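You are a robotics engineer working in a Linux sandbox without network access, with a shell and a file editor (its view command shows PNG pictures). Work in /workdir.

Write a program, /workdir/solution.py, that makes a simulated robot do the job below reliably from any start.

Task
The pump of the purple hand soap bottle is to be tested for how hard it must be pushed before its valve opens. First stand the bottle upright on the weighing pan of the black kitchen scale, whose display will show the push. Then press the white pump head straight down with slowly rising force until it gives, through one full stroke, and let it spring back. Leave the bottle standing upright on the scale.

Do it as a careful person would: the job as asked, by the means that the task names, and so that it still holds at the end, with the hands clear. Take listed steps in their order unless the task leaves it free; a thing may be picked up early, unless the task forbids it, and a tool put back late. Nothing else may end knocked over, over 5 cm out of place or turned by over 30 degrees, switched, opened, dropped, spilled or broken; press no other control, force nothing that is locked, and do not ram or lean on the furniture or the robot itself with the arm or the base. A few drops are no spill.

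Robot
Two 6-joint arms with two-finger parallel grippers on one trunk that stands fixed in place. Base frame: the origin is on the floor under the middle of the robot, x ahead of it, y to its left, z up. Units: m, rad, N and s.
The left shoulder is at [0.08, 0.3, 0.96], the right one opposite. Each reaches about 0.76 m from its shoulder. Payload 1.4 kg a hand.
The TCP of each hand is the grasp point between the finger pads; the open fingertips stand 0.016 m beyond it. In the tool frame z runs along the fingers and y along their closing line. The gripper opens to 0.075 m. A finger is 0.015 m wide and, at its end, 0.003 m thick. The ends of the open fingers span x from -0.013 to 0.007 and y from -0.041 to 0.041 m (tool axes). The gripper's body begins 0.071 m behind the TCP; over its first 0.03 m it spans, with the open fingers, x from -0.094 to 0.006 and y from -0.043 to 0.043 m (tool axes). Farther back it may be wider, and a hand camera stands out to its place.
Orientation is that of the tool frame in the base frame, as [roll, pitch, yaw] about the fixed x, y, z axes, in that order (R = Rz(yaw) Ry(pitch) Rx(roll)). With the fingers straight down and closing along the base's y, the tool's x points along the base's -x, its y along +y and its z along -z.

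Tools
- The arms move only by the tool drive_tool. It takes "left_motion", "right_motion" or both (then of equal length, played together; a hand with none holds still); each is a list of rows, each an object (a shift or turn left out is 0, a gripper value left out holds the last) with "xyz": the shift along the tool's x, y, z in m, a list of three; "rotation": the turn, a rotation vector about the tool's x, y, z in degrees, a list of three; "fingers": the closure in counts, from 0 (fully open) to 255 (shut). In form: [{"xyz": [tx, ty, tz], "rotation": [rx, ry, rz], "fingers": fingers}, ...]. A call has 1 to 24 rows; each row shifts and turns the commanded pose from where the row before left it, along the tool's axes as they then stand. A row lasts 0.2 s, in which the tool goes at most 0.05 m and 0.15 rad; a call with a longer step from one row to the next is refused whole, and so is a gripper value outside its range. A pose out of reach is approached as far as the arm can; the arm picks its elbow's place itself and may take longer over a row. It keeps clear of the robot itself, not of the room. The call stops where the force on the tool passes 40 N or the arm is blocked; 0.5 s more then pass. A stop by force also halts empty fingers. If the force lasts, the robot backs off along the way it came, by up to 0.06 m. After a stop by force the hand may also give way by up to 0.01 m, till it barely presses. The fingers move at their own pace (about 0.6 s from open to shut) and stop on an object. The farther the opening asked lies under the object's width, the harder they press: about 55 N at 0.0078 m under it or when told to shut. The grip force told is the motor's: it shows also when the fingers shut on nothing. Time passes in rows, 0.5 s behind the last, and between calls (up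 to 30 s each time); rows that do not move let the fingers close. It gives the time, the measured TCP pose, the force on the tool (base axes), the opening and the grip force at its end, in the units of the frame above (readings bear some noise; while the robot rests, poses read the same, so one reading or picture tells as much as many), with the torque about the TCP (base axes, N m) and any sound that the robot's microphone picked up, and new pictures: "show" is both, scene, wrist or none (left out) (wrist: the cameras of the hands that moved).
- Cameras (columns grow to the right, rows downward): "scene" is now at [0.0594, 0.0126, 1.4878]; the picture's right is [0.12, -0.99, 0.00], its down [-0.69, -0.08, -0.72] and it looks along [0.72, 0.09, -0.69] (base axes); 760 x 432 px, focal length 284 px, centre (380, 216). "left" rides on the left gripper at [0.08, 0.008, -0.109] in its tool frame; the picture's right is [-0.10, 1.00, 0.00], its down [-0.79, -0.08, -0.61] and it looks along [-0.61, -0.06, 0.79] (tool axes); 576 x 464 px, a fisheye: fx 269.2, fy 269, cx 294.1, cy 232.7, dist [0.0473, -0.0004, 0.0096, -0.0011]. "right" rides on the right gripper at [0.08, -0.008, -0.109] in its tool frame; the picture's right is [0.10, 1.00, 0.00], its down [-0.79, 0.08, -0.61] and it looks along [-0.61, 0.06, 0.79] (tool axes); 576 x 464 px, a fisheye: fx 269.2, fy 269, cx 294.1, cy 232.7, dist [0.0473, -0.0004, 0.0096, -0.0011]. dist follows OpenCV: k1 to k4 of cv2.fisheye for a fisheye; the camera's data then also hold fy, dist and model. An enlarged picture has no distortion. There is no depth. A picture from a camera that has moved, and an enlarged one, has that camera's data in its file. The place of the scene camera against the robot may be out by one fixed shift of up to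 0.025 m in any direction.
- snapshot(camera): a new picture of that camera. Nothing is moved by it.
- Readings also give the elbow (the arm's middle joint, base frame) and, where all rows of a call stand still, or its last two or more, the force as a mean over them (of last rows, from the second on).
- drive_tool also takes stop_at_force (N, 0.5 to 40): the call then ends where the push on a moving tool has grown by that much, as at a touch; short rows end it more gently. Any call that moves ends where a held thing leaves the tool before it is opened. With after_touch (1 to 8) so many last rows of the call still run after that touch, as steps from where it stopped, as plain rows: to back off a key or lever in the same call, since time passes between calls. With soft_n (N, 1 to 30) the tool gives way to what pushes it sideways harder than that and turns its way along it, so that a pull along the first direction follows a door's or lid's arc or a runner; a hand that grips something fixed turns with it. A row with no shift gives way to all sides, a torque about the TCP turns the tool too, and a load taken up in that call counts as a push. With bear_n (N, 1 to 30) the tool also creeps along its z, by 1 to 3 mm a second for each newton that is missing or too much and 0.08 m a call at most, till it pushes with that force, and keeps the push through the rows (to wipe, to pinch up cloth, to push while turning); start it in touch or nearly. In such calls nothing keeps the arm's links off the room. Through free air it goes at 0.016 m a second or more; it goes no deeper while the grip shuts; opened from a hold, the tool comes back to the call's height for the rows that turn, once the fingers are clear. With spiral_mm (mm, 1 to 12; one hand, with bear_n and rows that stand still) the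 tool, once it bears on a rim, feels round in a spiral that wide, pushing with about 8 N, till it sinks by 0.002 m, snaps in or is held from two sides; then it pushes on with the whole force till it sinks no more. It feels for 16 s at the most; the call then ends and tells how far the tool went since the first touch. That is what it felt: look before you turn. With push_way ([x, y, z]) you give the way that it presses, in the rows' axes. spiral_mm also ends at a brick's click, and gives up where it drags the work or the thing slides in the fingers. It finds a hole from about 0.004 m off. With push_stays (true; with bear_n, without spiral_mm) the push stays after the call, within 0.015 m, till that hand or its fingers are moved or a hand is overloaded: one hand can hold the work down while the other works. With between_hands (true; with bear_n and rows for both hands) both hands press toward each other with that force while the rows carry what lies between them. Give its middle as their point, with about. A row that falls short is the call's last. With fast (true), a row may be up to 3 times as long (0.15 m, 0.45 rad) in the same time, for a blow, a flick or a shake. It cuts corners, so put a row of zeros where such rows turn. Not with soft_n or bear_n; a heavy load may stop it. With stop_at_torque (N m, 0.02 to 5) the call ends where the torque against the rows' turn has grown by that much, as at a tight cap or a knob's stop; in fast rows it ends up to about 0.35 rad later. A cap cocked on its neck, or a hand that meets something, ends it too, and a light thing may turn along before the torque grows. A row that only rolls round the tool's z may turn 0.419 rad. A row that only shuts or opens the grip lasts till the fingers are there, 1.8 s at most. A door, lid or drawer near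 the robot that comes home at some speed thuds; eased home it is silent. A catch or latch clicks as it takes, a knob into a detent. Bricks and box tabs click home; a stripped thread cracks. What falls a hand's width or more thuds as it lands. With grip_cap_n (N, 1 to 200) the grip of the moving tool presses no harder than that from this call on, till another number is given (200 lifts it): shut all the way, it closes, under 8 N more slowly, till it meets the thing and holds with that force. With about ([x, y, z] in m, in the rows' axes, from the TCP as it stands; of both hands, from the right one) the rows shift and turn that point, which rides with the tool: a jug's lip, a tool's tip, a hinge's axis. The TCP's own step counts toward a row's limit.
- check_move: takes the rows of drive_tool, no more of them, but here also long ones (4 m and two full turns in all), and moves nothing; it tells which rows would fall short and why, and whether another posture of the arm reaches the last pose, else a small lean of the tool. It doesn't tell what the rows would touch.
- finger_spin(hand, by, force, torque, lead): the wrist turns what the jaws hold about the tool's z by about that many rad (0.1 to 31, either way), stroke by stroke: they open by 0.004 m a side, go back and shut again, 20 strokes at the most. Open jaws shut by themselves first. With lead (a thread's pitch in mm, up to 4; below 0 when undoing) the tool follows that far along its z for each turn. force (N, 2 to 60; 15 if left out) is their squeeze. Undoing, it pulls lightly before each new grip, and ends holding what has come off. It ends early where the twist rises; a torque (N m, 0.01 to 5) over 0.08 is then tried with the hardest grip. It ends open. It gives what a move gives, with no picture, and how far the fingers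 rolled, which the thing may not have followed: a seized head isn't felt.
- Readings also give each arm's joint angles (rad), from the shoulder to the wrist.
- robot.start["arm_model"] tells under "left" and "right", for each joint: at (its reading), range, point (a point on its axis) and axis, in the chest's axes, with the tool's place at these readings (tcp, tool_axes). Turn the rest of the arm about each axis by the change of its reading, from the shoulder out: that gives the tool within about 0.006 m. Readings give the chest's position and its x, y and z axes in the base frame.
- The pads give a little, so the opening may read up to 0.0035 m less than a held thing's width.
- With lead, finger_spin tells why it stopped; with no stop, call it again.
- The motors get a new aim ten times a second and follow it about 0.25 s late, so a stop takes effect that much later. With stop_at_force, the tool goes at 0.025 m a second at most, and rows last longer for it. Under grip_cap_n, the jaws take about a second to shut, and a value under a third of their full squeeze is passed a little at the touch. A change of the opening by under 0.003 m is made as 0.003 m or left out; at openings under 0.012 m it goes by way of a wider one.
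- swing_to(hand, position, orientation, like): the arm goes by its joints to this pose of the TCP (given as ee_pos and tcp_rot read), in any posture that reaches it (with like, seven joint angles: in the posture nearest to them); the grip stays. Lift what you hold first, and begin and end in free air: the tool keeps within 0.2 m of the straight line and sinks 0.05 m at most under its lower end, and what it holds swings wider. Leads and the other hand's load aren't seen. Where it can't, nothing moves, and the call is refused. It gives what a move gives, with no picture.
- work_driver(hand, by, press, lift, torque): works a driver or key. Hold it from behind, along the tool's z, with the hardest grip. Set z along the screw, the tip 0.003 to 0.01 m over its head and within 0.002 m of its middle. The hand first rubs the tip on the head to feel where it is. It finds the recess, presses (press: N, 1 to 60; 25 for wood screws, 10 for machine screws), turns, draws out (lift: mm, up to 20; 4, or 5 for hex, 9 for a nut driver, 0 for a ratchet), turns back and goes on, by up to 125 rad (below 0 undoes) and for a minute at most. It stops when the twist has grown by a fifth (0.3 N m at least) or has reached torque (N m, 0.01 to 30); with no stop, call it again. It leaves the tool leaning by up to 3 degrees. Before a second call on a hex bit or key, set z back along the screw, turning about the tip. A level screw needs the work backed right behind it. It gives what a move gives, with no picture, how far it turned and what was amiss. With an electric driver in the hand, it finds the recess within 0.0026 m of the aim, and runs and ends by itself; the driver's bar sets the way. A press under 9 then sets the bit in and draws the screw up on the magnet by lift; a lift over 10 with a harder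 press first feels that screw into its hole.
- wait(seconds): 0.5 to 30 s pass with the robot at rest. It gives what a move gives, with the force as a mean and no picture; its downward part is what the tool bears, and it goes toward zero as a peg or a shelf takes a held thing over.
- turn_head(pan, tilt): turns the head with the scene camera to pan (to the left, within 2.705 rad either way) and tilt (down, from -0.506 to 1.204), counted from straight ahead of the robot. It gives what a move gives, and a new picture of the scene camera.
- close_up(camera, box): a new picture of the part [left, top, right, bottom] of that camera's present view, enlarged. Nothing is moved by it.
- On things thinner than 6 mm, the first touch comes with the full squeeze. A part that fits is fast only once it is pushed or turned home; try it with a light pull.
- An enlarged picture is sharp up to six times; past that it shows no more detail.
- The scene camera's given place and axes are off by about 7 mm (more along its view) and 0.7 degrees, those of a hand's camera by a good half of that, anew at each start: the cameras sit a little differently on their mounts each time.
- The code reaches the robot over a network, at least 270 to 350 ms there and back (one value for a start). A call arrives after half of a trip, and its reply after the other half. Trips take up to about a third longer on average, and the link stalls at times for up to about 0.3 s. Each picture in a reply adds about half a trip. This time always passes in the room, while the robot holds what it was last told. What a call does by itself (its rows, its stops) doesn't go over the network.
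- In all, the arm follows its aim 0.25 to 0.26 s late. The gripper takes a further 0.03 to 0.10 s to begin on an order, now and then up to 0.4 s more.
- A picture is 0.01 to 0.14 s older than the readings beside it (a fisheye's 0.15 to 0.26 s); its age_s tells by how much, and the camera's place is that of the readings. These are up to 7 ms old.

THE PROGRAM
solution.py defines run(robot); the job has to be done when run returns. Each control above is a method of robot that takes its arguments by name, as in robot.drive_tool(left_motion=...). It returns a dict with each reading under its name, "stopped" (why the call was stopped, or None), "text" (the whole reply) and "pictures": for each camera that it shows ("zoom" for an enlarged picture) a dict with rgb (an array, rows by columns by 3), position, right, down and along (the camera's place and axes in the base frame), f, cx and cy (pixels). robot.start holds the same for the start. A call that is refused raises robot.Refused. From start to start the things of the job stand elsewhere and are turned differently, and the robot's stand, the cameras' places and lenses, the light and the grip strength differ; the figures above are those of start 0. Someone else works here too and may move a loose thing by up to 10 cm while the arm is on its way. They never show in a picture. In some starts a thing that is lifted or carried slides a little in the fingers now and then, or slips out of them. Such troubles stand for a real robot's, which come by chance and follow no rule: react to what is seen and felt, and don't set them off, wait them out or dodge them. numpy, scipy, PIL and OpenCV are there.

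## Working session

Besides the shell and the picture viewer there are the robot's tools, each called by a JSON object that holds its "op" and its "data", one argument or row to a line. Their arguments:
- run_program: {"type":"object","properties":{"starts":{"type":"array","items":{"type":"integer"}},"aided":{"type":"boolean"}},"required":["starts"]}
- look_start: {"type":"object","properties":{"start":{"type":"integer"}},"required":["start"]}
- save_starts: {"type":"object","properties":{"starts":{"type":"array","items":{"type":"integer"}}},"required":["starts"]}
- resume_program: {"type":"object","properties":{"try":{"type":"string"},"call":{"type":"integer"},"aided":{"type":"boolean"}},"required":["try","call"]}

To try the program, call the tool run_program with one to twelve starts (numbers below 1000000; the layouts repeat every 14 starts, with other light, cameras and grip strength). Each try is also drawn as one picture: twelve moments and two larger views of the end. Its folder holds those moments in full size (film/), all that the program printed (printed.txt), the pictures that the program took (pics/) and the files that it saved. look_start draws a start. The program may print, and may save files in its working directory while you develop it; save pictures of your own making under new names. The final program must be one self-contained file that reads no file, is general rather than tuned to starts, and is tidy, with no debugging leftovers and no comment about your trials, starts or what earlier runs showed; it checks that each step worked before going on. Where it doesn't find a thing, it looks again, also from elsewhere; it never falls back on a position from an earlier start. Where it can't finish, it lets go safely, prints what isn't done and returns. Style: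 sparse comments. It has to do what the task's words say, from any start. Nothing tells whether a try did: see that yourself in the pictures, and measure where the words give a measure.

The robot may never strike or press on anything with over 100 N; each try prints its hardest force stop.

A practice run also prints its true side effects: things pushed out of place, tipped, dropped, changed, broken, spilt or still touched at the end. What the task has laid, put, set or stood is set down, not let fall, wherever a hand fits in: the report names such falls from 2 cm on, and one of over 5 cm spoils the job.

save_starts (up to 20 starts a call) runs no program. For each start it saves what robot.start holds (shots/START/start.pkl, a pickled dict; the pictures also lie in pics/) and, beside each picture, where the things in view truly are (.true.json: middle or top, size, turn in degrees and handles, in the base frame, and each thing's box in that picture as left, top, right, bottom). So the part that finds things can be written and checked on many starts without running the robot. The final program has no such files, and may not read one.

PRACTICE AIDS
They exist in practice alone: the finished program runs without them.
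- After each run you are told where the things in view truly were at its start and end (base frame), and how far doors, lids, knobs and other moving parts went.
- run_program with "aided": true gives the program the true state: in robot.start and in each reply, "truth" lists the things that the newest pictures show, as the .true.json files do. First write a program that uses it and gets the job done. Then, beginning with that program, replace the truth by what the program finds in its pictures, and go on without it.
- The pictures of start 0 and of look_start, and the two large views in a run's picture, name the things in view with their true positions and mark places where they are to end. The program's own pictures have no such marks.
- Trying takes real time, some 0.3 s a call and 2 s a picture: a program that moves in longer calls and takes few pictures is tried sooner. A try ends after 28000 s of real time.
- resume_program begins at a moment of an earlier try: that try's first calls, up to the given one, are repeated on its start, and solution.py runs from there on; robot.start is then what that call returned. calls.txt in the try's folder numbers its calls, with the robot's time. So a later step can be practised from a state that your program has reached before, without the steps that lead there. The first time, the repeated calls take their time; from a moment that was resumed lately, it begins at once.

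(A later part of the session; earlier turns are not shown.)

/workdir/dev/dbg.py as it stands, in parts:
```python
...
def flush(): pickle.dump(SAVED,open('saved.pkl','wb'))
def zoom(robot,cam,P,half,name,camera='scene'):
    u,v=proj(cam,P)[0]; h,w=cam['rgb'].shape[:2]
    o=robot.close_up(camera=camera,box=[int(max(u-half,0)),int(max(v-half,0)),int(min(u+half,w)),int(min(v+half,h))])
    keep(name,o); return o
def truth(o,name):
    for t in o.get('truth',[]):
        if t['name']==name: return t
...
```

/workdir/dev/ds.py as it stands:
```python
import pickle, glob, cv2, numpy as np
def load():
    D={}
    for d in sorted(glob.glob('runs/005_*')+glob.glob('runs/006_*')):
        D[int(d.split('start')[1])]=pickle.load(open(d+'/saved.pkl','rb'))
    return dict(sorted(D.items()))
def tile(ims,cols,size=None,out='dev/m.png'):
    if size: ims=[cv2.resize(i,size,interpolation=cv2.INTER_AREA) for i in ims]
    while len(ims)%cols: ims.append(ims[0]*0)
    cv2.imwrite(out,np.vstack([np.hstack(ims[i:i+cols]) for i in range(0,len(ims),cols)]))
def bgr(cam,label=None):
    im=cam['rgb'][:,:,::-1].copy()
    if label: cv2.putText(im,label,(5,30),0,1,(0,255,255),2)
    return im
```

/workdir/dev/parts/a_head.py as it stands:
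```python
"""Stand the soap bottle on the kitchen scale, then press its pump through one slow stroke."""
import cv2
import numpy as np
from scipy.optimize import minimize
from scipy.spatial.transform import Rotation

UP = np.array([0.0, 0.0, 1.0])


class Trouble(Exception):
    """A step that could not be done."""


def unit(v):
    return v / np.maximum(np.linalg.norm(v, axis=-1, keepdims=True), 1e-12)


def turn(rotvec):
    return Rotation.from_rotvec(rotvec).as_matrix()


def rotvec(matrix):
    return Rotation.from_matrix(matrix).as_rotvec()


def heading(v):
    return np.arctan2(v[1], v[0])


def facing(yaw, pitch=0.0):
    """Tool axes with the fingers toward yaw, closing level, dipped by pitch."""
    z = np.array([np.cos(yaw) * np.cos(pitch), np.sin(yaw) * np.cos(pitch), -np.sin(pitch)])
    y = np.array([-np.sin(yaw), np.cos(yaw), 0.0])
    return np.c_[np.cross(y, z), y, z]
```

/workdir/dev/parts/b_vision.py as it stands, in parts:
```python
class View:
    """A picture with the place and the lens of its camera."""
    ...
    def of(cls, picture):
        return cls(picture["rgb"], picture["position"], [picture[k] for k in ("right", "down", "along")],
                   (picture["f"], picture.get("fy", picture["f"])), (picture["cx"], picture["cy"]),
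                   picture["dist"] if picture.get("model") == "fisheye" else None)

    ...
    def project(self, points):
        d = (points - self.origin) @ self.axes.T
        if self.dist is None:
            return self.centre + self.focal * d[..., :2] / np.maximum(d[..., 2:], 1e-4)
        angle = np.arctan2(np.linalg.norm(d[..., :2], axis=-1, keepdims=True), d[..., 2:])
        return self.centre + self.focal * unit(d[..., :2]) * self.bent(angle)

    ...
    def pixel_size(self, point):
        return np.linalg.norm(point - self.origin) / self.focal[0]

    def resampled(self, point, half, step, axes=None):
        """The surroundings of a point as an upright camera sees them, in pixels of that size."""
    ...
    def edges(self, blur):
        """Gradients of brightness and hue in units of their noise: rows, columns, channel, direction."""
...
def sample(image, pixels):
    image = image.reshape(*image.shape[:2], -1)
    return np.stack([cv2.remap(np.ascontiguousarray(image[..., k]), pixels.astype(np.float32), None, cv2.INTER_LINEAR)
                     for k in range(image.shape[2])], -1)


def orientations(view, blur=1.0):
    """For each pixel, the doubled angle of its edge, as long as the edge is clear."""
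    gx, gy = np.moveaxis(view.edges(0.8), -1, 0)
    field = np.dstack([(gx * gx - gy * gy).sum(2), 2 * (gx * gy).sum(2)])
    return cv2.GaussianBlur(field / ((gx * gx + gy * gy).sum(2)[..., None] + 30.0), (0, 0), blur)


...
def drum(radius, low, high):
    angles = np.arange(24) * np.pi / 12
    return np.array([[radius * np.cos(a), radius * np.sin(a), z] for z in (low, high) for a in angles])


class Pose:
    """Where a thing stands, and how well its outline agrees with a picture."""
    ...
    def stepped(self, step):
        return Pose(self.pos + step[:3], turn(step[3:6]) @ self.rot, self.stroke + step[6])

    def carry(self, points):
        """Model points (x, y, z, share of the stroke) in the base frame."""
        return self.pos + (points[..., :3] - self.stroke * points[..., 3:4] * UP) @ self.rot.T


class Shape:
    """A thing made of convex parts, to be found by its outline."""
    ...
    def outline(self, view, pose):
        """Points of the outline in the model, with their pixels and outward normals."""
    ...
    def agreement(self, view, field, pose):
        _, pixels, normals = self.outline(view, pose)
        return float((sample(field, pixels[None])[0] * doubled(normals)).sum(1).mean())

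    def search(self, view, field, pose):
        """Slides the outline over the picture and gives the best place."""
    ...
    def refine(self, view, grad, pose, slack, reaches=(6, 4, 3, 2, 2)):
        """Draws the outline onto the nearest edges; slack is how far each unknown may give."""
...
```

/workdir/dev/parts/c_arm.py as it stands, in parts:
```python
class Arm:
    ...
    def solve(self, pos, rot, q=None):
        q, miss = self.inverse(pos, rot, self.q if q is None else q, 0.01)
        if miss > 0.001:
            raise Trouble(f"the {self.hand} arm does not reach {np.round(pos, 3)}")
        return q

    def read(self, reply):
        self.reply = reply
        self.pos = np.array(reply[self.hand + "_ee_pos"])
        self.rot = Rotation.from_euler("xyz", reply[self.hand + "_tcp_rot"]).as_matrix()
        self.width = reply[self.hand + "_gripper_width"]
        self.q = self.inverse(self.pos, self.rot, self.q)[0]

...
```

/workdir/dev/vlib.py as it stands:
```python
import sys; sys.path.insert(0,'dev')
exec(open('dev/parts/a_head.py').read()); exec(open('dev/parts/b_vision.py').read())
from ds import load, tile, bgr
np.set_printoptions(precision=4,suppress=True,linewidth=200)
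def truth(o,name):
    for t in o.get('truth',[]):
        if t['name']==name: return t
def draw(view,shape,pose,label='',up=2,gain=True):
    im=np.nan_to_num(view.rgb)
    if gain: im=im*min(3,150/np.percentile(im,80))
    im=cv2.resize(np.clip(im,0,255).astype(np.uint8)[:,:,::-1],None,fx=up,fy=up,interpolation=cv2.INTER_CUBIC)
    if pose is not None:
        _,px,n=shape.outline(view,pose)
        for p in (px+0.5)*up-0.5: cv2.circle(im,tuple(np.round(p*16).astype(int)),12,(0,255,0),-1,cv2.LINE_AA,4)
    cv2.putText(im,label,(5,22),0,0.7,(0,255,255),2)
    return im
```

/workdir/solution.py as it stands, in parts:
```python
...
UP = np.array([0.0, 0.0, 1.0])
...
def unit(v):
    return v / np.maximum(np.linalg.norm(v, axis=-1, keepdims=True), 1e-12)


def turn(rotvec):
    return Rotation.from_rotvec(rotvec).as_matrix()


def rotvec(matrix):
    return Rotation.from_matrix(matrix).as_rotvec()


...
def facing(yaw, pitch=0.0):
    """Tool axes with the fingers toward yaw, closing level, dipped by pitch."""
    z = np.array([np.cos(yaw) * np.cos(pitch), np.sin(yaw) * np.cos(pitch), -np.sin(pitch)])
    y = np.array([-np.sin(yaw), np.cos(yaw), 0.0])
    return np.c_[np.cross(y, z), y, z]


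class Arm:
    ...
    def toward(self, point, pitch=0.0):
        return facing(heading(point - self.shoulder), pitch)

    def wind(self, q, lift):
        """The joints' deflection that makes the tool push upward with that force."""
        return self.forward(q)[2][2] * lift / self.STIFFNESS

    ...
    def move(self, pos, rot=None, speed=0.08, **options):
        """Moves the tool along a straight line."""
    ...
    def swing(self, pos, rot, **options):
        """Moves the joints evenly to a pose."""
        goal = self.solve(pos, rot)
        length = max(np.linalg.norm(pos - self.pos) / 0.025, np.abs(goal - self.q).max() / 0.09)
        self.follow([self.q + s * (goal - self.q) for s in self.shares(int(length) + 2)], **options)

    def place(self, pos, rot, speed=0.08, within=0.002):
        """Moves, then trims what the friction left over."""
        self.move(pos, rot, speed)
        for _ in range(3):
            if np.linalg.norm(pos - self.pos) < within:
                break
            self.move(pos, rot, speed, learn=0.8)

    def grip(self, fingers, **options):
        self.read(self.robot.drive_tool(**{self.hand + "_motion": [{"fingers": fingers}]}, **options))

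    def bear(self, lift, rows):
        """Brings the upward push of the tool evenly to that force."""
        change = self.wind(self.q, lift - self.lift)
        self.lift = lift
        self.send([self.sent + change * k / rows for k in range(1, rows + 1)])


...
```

View /workdir/dev/m.png

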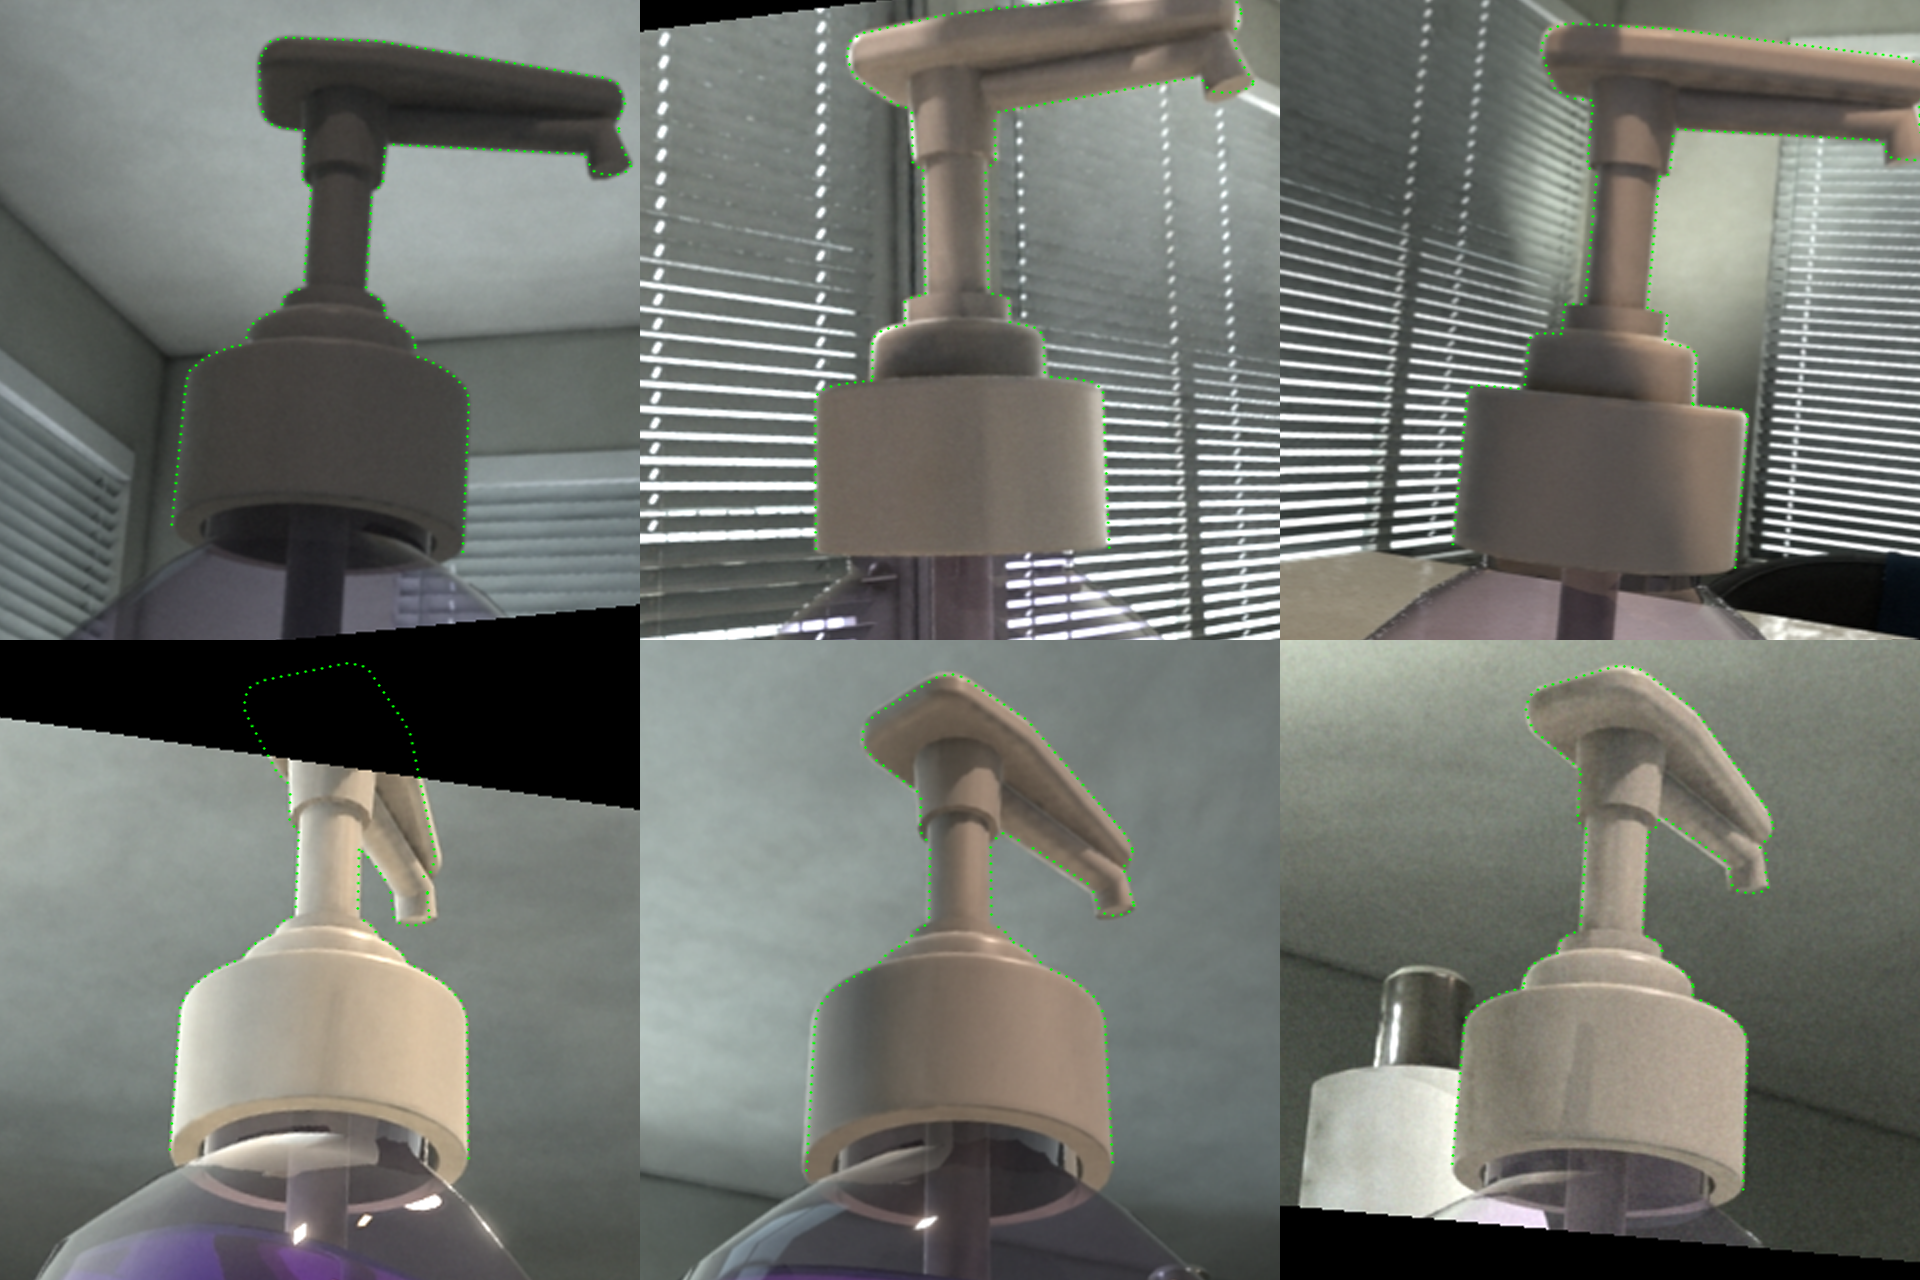

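```bash
cd /workdir && cat > dev/v5.py <<'E'
exec(open('dev/vlib.py').read())
D=load(); ims=[]
def tool(o,h): return np.array(o[h+'_ee_pos']),Rotation.from_euler('xyz',o[h+'_tcp_rot']).as_matrix()
for s,k in ((1,'right_s04'),(10,'left_s04'),(10,'left_p04'),(5,'right_p04')):
    h=k.split('_')[0]; o=D[s][k]
    print([x for x in o if x!='pictures'])
    im=np.clip(o['pictures'][h]['rgb'][::-1,::-1,::-1]/255.,0,1)**0.6*255
    ims.append(cv2.resize(im.astype(np.uint8),None,fx=1.7,fy=1.7,interpolation=cv2.INTER_CUBIC))
tile(ims,2)
E
python3 dev/v5.py
```

```text
['stopped', 'text', 'taken', 'truth']
['stopped', 'text', 'taken', 'truth']
['stopped', 'text', 'taken', 'truth']
['stopped', 'text', 'taken', 'truth']
```

View /workdir/dev/m.png

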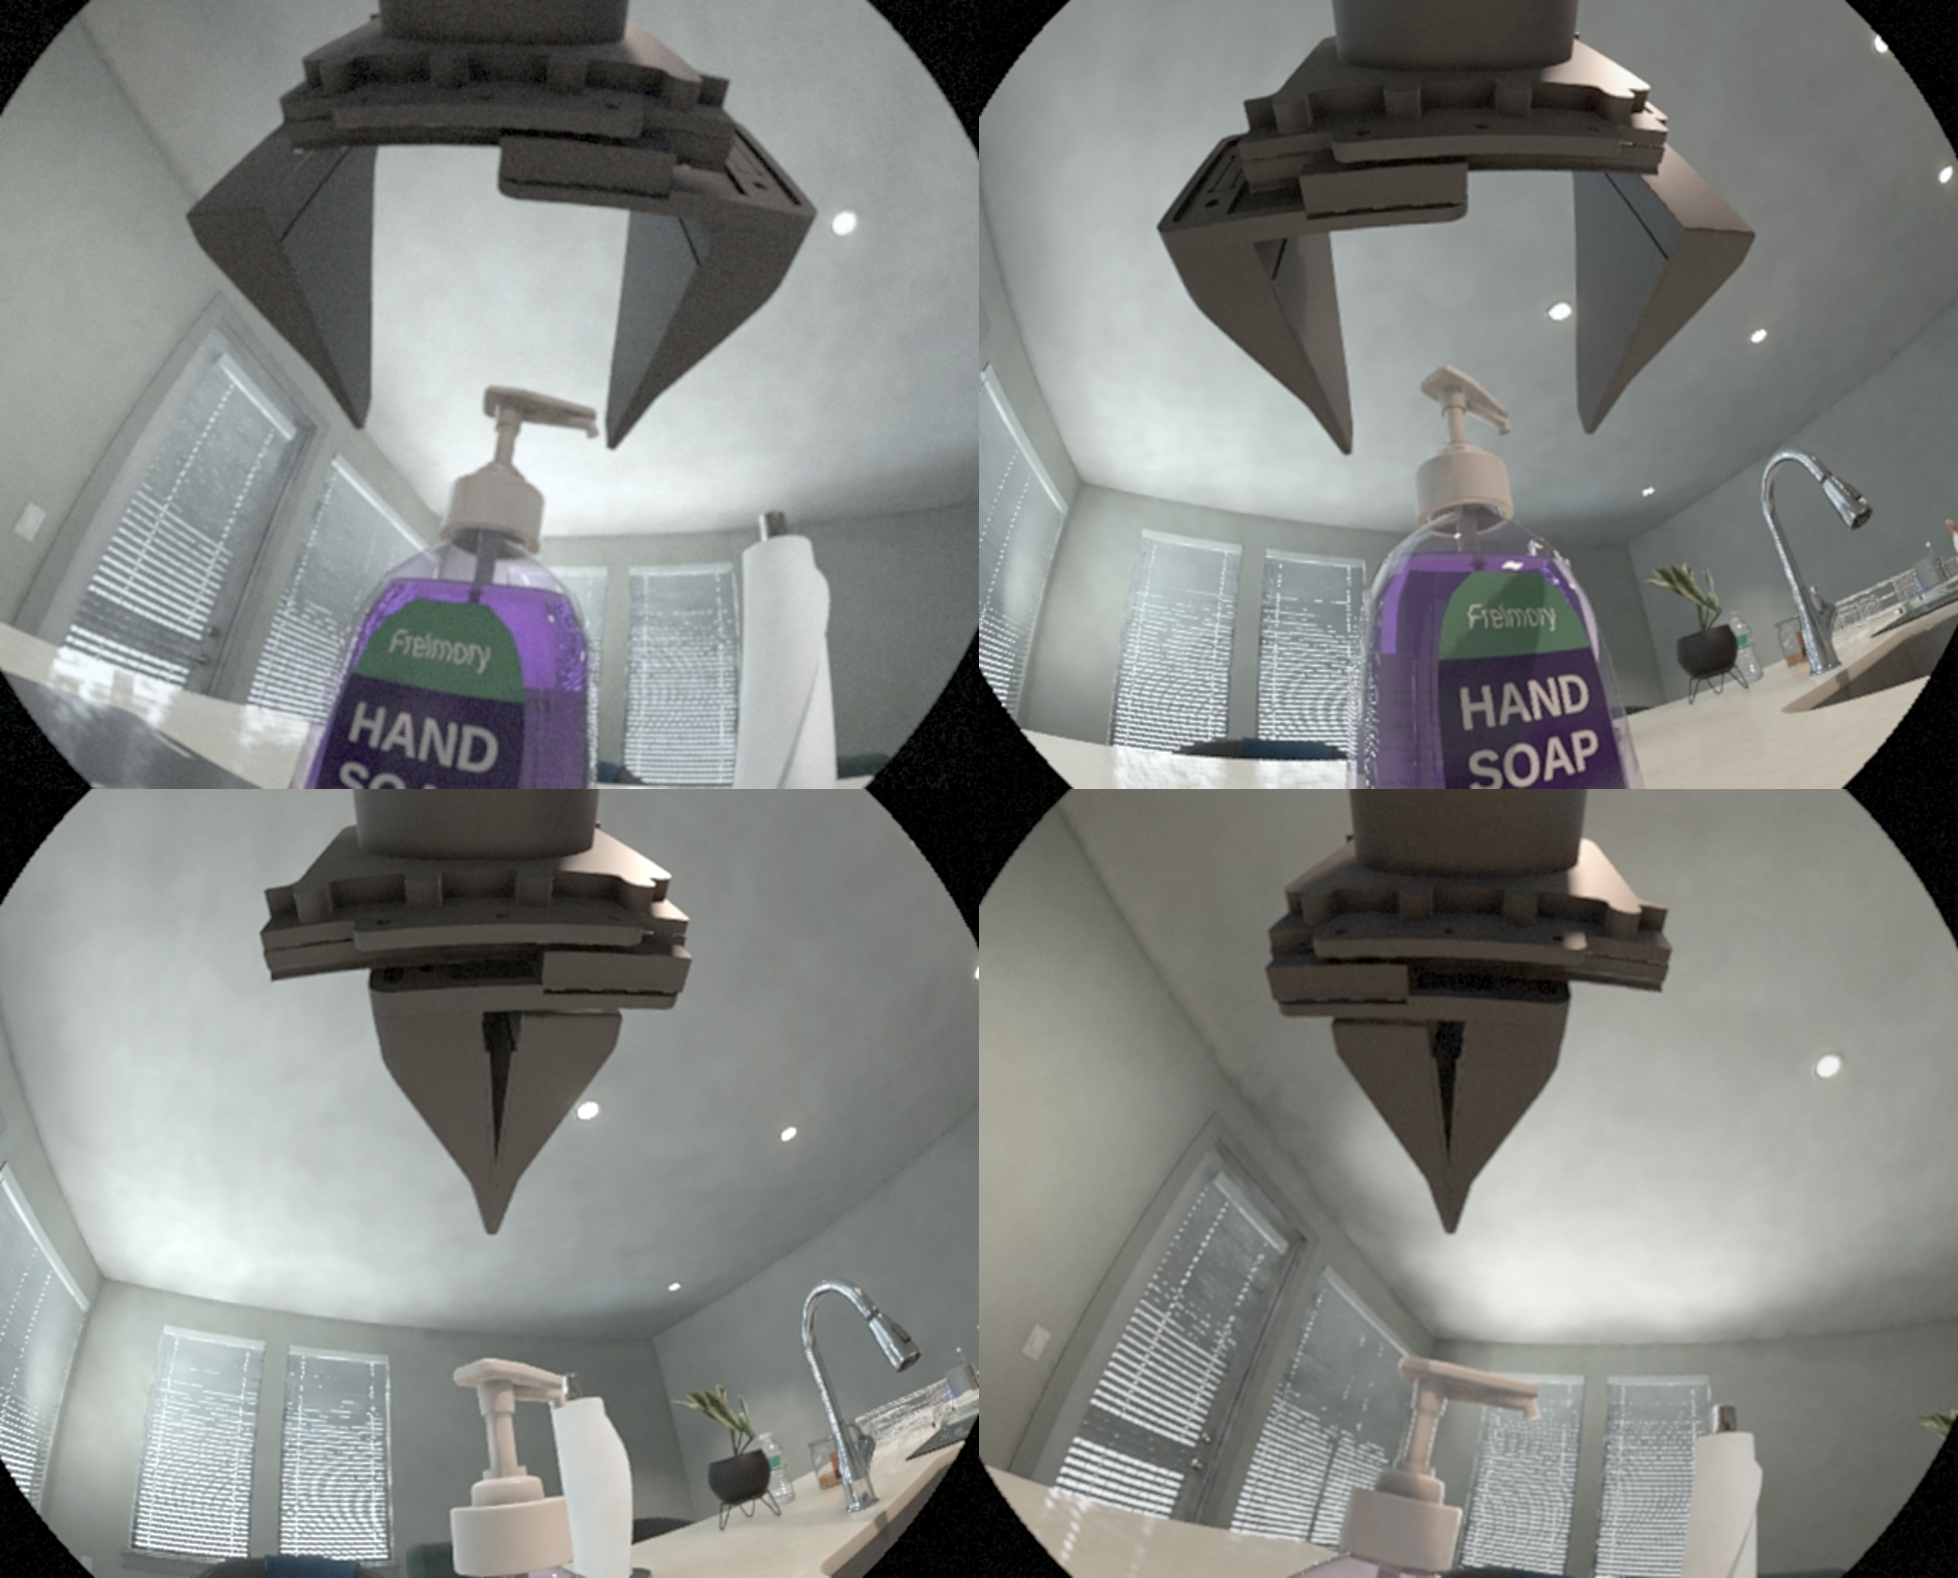

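```bash
cd /workdir && cat > dev/v6.py <<'E'
exec(open('dev/vlib.py').read())
D=load()
P=dict(zt=16,xb=7,it=0,ot=2.5,xt=-6,z1=2,o1=5,x1=-12,i1=0,o2=20,x2=-30,i2=1)
keys=['ot','xt','z1','o1','x1','o2','x2','zt']
def parts(P,w):
    p={k:v/1000 for k,v in P.items()}; out=[]
    secs=[(p['zt'],p['it'],p['ot'],p['xt']),(p['z1'],p['i1'],p['o1'],p['x1']),(-0.03,p['i2'],p['o2'],p['x2'])]
    for s in (1,-1):
        rings=[np.array([[p['xb'],s*(w/2+i),z],[p['xb'],s*(w/2+o),z],[x,s*(w/2+i),z]]) for z,i,o,x in secs]
        out+=[np.r_[rings[0],rings[1]],np.r_[rings[1],rings[2]]]
    return out
def build(P,w):
    n=parts(P,w); sh=Shape(n,floor=-0.025)
    for k in keys:
        Q=dict(P); Q[k]+=0.01
        sh.parts=[np.c_[a,(c-a[:,:3])/0.01] for a,c in zip(sh.parts,parts(Q,w))]
    return sh
data=[]
for s,d in D.items():
  for h in ('left','right'):
    st=d['start']; R=Rotation.from_euler('xyz',st[h+'_tcp_rot']).as_matrix(); c=View.of(st['pictures'][h])
    origin=R.T@(c.origin-st[h+'_ee_pos']); axes=c.axes@R
    if s<4: print(s,h,origin,axes[2],c.focal,c.centre)
    views=[]
    for k,w in (('s20',0.075),('p04',0.0)):
        if h+'_'+k not in d: continue
        v=View.of(d[h+'_'+k]['pictures'][h]); v.origin,v.axes=origin,axes
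        v=v.resampled(np.array([0,0,-0.005]),0.085,0.0005,axes); views.append((v,v.edges(1.0),w))
    v=views[0][0]; f=orientations(v,1.5); sh=build(P,0.075)
    pose=max((sh.search(v,f,Pose(-origin*q,np.eye(3))) for q in np.arange(-4,5)*0.015),key=lambda p:p.score)
    data.append([s,h,views,pose.pos,origin])
for it in range(12):
    H=np.zeros((len(keys),)*2); g=np.zeros(len(keys)); sc=[]
    for item in data:
        s,h,views,pos,origin=item; reach=5 if it<5 else 2; pose=Pose(pos,np.eye(3))
        Js,Ks,ms,ws=[np.eye(3)/0.003],[np.zeros((3,len(keys)))],[-pos/0.003],[np.ones(3)]
        for view,grad,wd in views:
            points,pixels,normals=build(P,wd).outline(view,pose)
            offsets=np.arange(-reach-1,reach+1.01,0.25)
            lines=pixels[:,None]+offsets[:,None]*normals[:,None]
            across=sample(grad,lines).reshape(len(points),-1,3,2)@normals[:,None,:,None]
            st=np.linalg.norm(across[...,0],axis=-1)
            peaks=(st>=np.roll(st,1,1))&(st>np.roll(st,-1,1)); peaks[:,[0,-1]]=False
            best=(peaks*np.sqrt(st)*np.exp(-(offsets/reach)**2)).argmax(1)
            power=(peaks*st)[np.arange(len(best)),best]**2; miss,clear=offsets[best],power/(power+16)
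            Js.append(np.array([((view.project(pose.stepped(1e-5*e).carry(points))-pixels)*normals).sum(1)/1e-5 for e in np.eye(7)[:3]]).T)
            Ks.append(np.array([((view.project(pose.carry(points)+0.01*points[:,4+3*i:7+3*i])-pixels)*normals).sum(1)/0.01 for i in range(len(keys))]).T)
            ms.append(miss); ws.append(clear/(1+(miss/(0.3*reach))**2)); sc.append((clear*np.exp(-miss**2)).mean())
        J,K,miss,w=map(np.concatenate,(Js,Ks,ms,ws))
        A=np.linalg.inv(J.T@(w[:,None]*J)); B=J.T@(w[:,None]*K); a=J.T@(w*miss)
        H+=K.T@(w[:,None]*K)-B.T@A@B; g+=K.T@(w*miss)-B.T@A@a
        item.append((A,B,a))
    reg=np.ones(len(keys))*2.; reg[-1]=1e6
    dk=np.linalg.solve(H+np.diag(reg),g)
    for item in data:
        A,B,a=item.pop(); item[3]=item[3]+A@(a-B@dk)
    for k,d in zip(keys,dk): P[k]+=d
    e=np.array([i[3] for i in data])*1000
    print(it,round(np.mean(sc),3),e.mean(0).round(2),e.std(0).round(2))
print({k:round(float(v),2) for k,v in P.items()})
print(e.round(1).T)
tile([draw(v,build(P,w),Pose(i[3],np.eye(3)),f'{i[0]} {i[1]}') for i in data[3::9] for v,g,w in i[2]],3,size=(640,640))
E
python3 dev/v6.py
```

```text
1 left [ 0.0804  0.0075 -0.1089] [-0.6098 -0.0607  0.7902] [269.2 269. ] [294.1 232.7]
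1 right [ 0.0792 -0.0072 -0.1095] [-0.6091  0.0587  0.7909] [269.2 269. ] [294.1 232.7]
2 left [ 0.0797  0.0075 -0.1089] [-0.6076 -0.0576  0.7921] [269.2 269. ] [294.1 232.7]
2 right [ 0.0813 -0.0076 -0.1093] [-0.6084  0.0621  0.7913] [269.2 269. ] [294.1 232.7]
3 left [ 0.0804  0.0083 -0.109 ] [-0.6085 -0.0615  0.7912] [269.2 269. ] [294.1 232.7]
3 right [ 0.0798 -0.0087 -0.1093] [-0.6074  0.0569  0.7924] [269.2 269. ] [294.1 232.7]
0 0.287 [-3.52 -0.18 -1.88] [3.07 2.66 4.12]
1 0.432 [-1.16 -0.19 -1.88] [3.   2.67 4.23]
2 0.596 [-0.12 -0.19 -2.14] [2.97 2.67 4.26]
3 0.747 [ 0.15 -0.19 -2.26] [2.97 2.67 4.25]
4 0.794 [ 0.26 -0.19 -2.25] [2.96 2.66 4.25]
5 0.813 [ 0.37 -0.19 -2.07] [2.96 2.66 4.23]
6 0.816 [ 0.43 -0.19 -1.9 ] [2.95 2.66 4.23]
7 0.816 [ 0.45 -0.19 -1.79] [2.95 2.66 4.23]
8 0.817 [ 0.48 -0.19 -1.7 ] [2.95 2.66 4.23]
9 0.816 [ 0.5  -0.19 -1.61] [2.95 2.66 4.23]
10 0.817 [ 0.5  -0.19 -1.57] [2.95 2.66 4.23]
11 0.818 [ 0.5  -0.19 -1.56] [2.95 2.66 4.22]
{'zt': 16.0, 'xb': 7.0, 'it': 0.0, 'ot': 0.84, 'xt': -7.14, 'z1': -12.62, 'o1': 6.04, 'x1': -28.22, 'i1': 0.0, 'o2': 13.17, 'x2': -42.52, 'i2': 1.0}
[[-2.3  2.1 -1.1  1.5  1.2  3.2 -1.5  4.6 -3.5 -2.  -0.6 -0.3 -0.8  0.2  1.1  2.5  7.4  4.4  1.6 -6.5 -1.7  3.6 -1.3  5.4  0.7 -2.5  0.7 -2. ]
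 [-5.3 -1.8  2.4  4.  -1.4 -4.4 -0.6 -0.9  6.1  0.5 -1.3 -2.  -1.3  0.5  0.1 -6.1  3.   0.1 -3.2  0.9  0.3  1.8  2.7  1.5  2.  -0.6 -2.1 -0.5]
 [ 2.4 -9.7  1.4  0.7  3.2 -7.4 -3.6 -3.7  6.7  0.8 -4.1 -1.3 -2.6 -1.4 -5.2 -6.3 -6.7 -6.7 -2.3  1.6  3.8 -7.5  0.7  4.2 -2.5  4.8  1.  -4. ]]
```

View /workdir/dev/m.png

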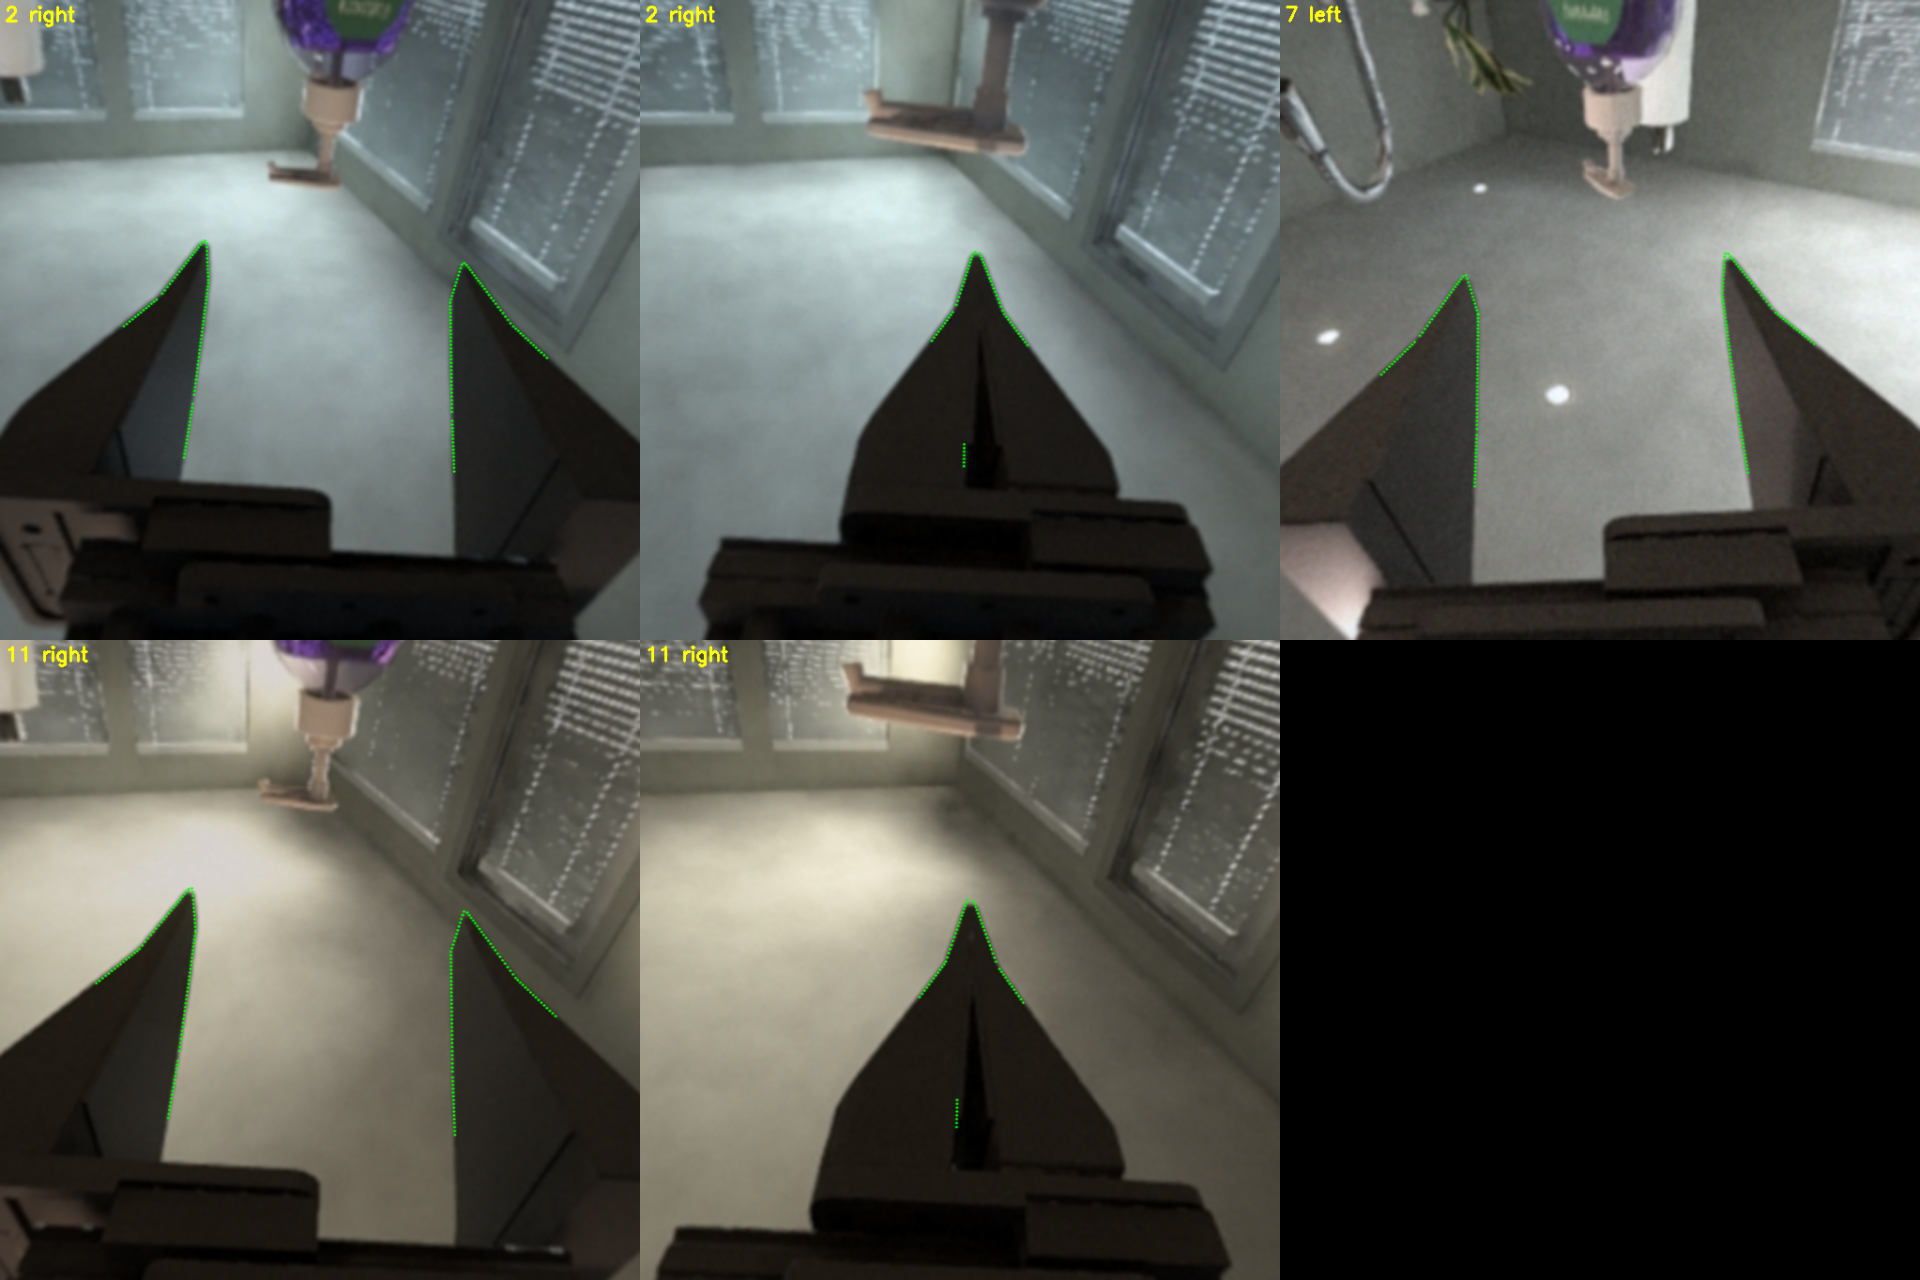

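```bash
cd /workdir && cat >> dev/parts/b_vision.py <<'E'
def pump_shapes():
    """The pump about the middle of its collar, nozzle along x: its round parts, and all of it."""
    neck = [np.r_[drum(0.0175, -0.010, 0.009), drum(0.0168, 0.009, 0.0098)],
            np.r_[drum(0.0105, 0.009, 0.016), drum(0.0098, 0.016, 0.0168)],
            drum(0.0065, 0.016, 0.0207), drum(0.0039, 0.020, 0.0386)]
    socket = drum(0.0053, 0.0386, 0.0496)
    ball = 0.0032 * unit(np.mgrid[-1:2, -1:2, -1:2].reshape(3, -1).T)
    head = np.concatenate([ball + [x, side * y, 0.0518] for side in (1, -1)
                           for x, y in ((-0.0086, 0.0059), (0.0033, 0.0067), (0.0332, 0.0009))])
    tube = np.r_[drum(0.0022, 0, 0)[:, ::-1] + [0, 0, 0.0464], drum(0.0022, 0, 0)[:, ::-1] + [0.0354, 0, 0.0472]]
    spout = np.r_[drum(0.0026, 0, 0) + [0.0348, 0, 0.0431], drum(0.0026, 0, 0) + [0.0328, 0, 0.0472]]
    return Shape(neck, [socket], floor=-0.0099), Shape(neck, [socket, head, tube, spout], floor=-0.0099)


def finger_shape(opening):
    """The ends of the fingers in the tool frame."""
    parts = []
    for side in (1, -1):
        cuts = [np.array([[0.007, inner, z], [0.007, outer, z], [back, inner, z]]) + [0, opening / 2, 0]
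                for z, inner, outer, back in ((0.016, 0, 0.0008, -0.0071), (-0.0126, 0, 0.006, -0.0282),
                                              (-0.030, 0.001, 0.0132, -0.0425))]
        parts += [np.r_[cuts[k], cuts[k + 1]] * [1, side, 1] for k in (0, 1)]
    return Shape(parts, floor=-0.025)


NECK, PUMP = pump_shapes()


def best(poses):
    return max(poses, key=lambda pose: pose.score)


def fit_pump(view, pose, stroke_slack=1e-6):
    """Refines a pose that is right to a millimetre or two."""
    close = view.resampled(pose.pos + 0.02 * pose.rot[:, 2], 0.06, 0.0003)
    slack = np.array([0.02, 0.02, 0.02, 0.06, 0.06, 0.2, stroke_slack])
    return PUMP.refine(close, close.edges(1.1), pose, slack, (8, 6, 4, 3, 2, 2))


def search_pump(view, guess, half, steps=4):
    """Looks for the upright pump within half of a guess, at several ranges and leans."""
    wide = view.resampled(guess + 0.02 * UP, half + 0.045, 0.0007)
    field = orientations(wide)
    pose = best(NECK.search(wide, field, Pose(view.origin + (guess - view.origin) * scale, turn(wide.axes[2] * lean)))
                for scale in np.exp(0.06 * np.arange(-steps, steps + 1)) for lean in 0.07 * np.arange(1 - steps, steps))
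    close = view.resampled(pose.pos + 0.02 * UP, 0.06, 0.00035)
    pose = NECK.refine(close, close.edges(1.0), pose, np.array([0.02, 0.02, 0.02, 0.08, 0.08, 0.01, 1e-6]))
    field = orientations(close, 2.0)
    turned = [Pose(pose.pos, pose.rot @ turn(UP * angle)) for angle in np.arange(0, 2 * np.pi, 0.14)]
    return fit_pump(view, max(turned, key=lambda pose: PUMP.agreement(close, field, pose)))


def search_fingers(view, opening):
    """Where a view, given in the tool frame, shows the tool's own origin."""
    shape = finger_shape(opening)
    close = view.resampled(np.array([0, 0, -0.005]), 0.085, 0.0005, view.axes)
    field = orientations(close, 1.5)
    pose = best(shape.search(close, field, Pose(view.origin * share, np.eye(3))) for share in 0.015 * np.arange(-6, 7))
    return shape.refine(close, close.edges(1.0), pose, np.array([0.005, 0.005, 0.005, 1e-6, 1e-6, 1e-6, 1e-6]))


E
cat > dev/parts/d_hand.py <<'E'
class Hand(Arm):
    """An arm with its camera, and what the pictures tell about the errors of both."""

    def __init__(self, robot, hand):
        super().__init__(robot, hand)
        self.lens = View.of(robot.start["pictures"][hand])
        self.lens.origin, self.lens.axes = (self.lens.origin - self.pos) @ self.rot, self.lens.axes @ self.rot
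        self.offset = np.zeros(3)
        self.tilt = np.eye(3)

    def level(self, point, pitch=0.0):
        """The orientation to command for fingers that truly point level at a place."""
        return self.tilt @ self.toward(point, pitch)

    def park(self):
        side = np.sign(self.shoulder[1])
        if self.pos[2] < 1.02:
            self.move(np.r_[self.pos[:2], 1.025], speed=0.12)
        rot = facing(side * 0.45)
        self.swing(np.r_[(self.shoulder + 0.27 * rot[:, 2])[:2], 1.14], rot)

    def calibrate(self):
        """Measures the camera's place against the open fingers."""
        self.lens.rgb = self.robot.snapshot(camera=self.hand)["pictures"][self.hand]["rgb"]
        fingers = search_fingers(self.lens, self.width)
        self.offset = fingers.pos
        return fingers.score > 0.5

    def corrected(self, picture):
        view = View.of(picture)
        view.origin = self.pos + (view.origin - self.rot @ self.offset - self.pos) @ self.tilt
        view.axes = view.axes @ self.tilt
        return view

    def close_up(self, point, half):
        local = (self.tilt @ (point - self.pos)) @ self.rot + self.offset
        return self.corrected(enlarge(self.robot, self.hand, self.lens, local, half))

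    def learn_tilt(self, pump):
        """Takes the pump's axis as the true vertical; gives the pump as it then stands."""
        lean = turn(np.cross(UP, pump.rot[:, 2]))
        self.tilt = self.tilt @ lean
        return Pose(self.pos + (pump.pos - self.pos) @ lean, lean.T @ pump.rot, pump.stroke, pump.score)


def enlarge(robot, camera, view, point, half):
    size = np.array(view.rgb.shape[1::-1])
    reach = np.clip(half / view.pixel_size(point), 20, size[1] // 2 - 1)
    middle = np.clip(view.project(point), reach, size - reach)
    box = np.r_[middle - reach, middle + reach].astype(int).tolist()
    return robot.close_up(camera=camera, box=box)["pictures"]["zoom"]


E
cat > dev/e5.py <<'E'
LOG=open('log.txt','w')
def log(*a): print(*a,file=LOG,flush=True)
def say(A,tag,goal=None):
    o=A.reply; b=truth(o,'hand soap bottle'); p=truth(o,'soap pump')
    log(f"{tag:7s} {A.hand[0]} t={o['t']:.1f} p={A.pos} e={((A.pos-goal)*1000).round(1) if goal is not None else ''} pitch={-np.degrees(np.arcsin(A.rot[2,2])):.1f} dq={((A.sent-A.q-A.wind(A.q,A.lift))*1000).round()} L={A.lift:.1f} F={o[A.hand+'_contact_force']} w={A.width}",'|',b and (b['centre'],b['yaw'],b['tilt']),p and p['now'])
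def run(robot):
  try:
    st=robot.start
    b=np.array(truth(st,'hand soap bottle')['centre']); b[2]=0.914+0.159; pan=np.array(truth(st,'kitchen scale pan')['top'])
    arms=[Hand(robot,'left'),Hand(robot,'right')]
    for A in arms: A.park()
    cam=robot.turn_head(pan=0.0,tilt=0.8)['pictures']['scene']
    A=arms[0]; log(A.calibrate(),A.offset)
    g=b.copy()
    A.swing(g-0.18*A.toward(g)[:,2],A.level(g))
    for back in (0.18,0.10,0.05,0.025,0.0):
        A.place(g-back*A.toward(g)[:,2],A.level(g))
        v=A.close_up(g+0.02*UP,0.1 if back>0.15 else 0.06); p=search_pump(v,g,0.06 if back>0.15 else 0.02)
        p=A.learn_tilt(p); g=p.pos; log('look',back,p.pos,round(p.score,2),np.degrees(rotvec(A.tilt)).round(1)); say(A,'app',g)
    A.place(g,A.level(g)); say(A,'at',g)
    A.grip(255,grip_cap_n=40); say(A,'grip',g)
    v=A.close_up(g+0.02*UP,0.06); p=fit_pump(v,p); log('held',p.pos-A.pos,p.score)
    A.bear(4.6,5); say(A,'bear',g)
    A.place(g+0.04*UP,A.level(g)); say(A,'up',g+0.04*UP)
    t=g+np.r_[(pan-b)[:2],0.018]
    A.place(t+0.022*UP,A.level(t)); say(A,'over',t+0.022*UP)
    v=A.close_up(A.pos+0.02*UP,0.06); p=search_pump(v,A.pos,0.02,2); log('held',p.pos-A.pos,p.score,p.rot[:,2])
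    A.place(t+0.003*UP,A.level(t),speed=0.03); say(A,'low',t)
    for L in (3,1.5,0): A.bear(L,3); say(A,'down',t)
    A.grip(0); say(A,'open',t)
    v=A.close_up(A.pos+0.02*UP,0.06); p=search_pump(v,A.pos,0.02,2); log('stood',p.pos-A.pos,p.score,p.rot[:,2]); g=p.pos
    z=A.toward(g)[:,2]
    A.move(g-0.075*z,A.level(g)); A.place(g-0.075*z+0.08*UP,A.level(g)); A.grip(255)
    for back,dz in ((0.05,0.08),(0.008,0.075),(0.008,0.066)):
        A.place(g-back*z+dz*UP,A.level(g,0.1))
        v=A.close_up(g+0.025*UP,0.06); p=search_pump(v,g,0.02,2); g=p.pos; log('look',p.pos,round(p.score,2),p.rot[:,2]); say(A,'pre',g)
    zoom(robot,cam,pan-[0.09,0,0],45,'s0')
    for L in range(2,31,2):
        A.bear(-L,5); say(A,'press',g)
        v=A.close_up(g+0.025*UP,0.06); p=fit_pump(v,p,0.01); log('   see',((p.pos-g)*1000).round(1),round(p.score,2),p.rot[:,2],round(p.stroke*1000,1))
        zoom(robot,cam,pan-[0.09,0,0],45,f's{L}')
        if truth(A.reply,'soap pump')['now']>0.0122: break
    while A.lift<0:
        A.bear(min(0,A.lift+4),5); say(A,'rel',g)
    A.move(A.pos+0.02*UP); say(A,'off',g)
    A.move(A.pos-0.1*z); say(A,'off',g)
  finally: flush()
E
cat > dev/mk.sh <<'E'
#!/bin/bash
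cd /workdir; cat "$@" > solution.py
E
chmod +x dev/mk.sh; dev/mk.sh dev/parts/{a_head,b_vision,c_arm,d_hand}.py dev/dbg.py dev/e5.py; python3 -c "import solution"
```

```text
(no output)
```

{"op": "run_program", "data": {
  "starts": [10],
  "aided": true
}}

```text
start 10: the program crashed; ended at 93 s after 57 calls; force stops 0; side effects: soap pump is still touched; picture: runs/007_start10/film.png
truly, at the start (base frame, m): hand soap bottle middle [0.6, 0.052, 0.997], turned -90.0 degrees; kitchen scale pan top [0.618, 0.272, 0.932], turned -90.0 degrees; soap pump middle [0.603, 0.044, 1.121], slid to -0.0 (shut 0.0, open 0.013); kitchen scale tare button middle [0.514, 0.217, 0.933], slid to -0.0 (shut 0.0, open 0.002); disposal switch middle [0.318, -0.42, 0.78], turned to -6.0 degrees (shut -6.0, open 6.0); kitchen scale middle [0.6, 0.272, 0.923], turned -90.0 degrees; soap pump collar middle [0.6, 0.052, 1.009], turned -90.0 degrees
truly, at the end (base frame, m): hand soap bottle middle [0.614, 0.269, 1.015], turned -69.0 degrees; kitchen scale pan top [0.618, 0.272, 0.932], turned -90.0 degrees; soap pump middle [0.619, 0.263, 1.138], slid to 0.0004 (shut 0.0, open 0.013); soap pump collar middle [0.614, 0.269, 1.027], turned -69.0 degrees; kitchen scale middle [0.6, 0.272, 0.923], turned -90.0 degrees; kitchen scale tare button middle [0.514, 0.217, 0.933], slid to -0.0 (shut 0.0, open 0.002); disposal switch middle [0.318, -0.42, 0.78], turned to -6.0 degrees (shut -6.0, open 6.0); spray button middle [0.664, -0.633, 1.156], slid to -0.0 (shut 0.0, open 0.003)
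truly, parts that move: soap pump slides from 0 (shut) to 13 (open) mm: -0 at the start, -0 to 5.7 on the way, 0.4 at the end; kitchen scale tare button slides from 0 (shut) to 2 (open) mm: -0 at the start, -0 to -0 on the way, -0 at the end; disposal switch turns from -6 (shut) to 6 (open) degrees: -6 at the start, -6 to -6 on the way, -6 at the end; spray button slides from 0 (shut) to 3 (open) mm: -0 at the start, -0 to -0 on the way, -0 at the end
Traceback (most recent call last):
  File "solution.py", line 531, in run
    A.bear(-L,5); say(A,'press',g)
    ~~~~~~^^^^^^
  File "solution.py", line 412, in bear
    self.send([self.sent + change * k / rows for k in range(1, rows + 1)])
    ~~~~~~~~~^^^^^^^^^^^^^^^^^^^^^^^^^^^^^^^^^^^^^^^^^^^^^^^^^^^^^^^^^^^^^
  File "solution.py", line 357, in send
    raise Trouble(f"the {self.hand} arm was stopped: {self.reply['stopped'] or 'out of reach'}")
<run_path>.Trouble: the left arm was stopped: stopped in row 5 (left hand): the arm was blocked (hand on something outside); the commanded pose is now the measured one
```

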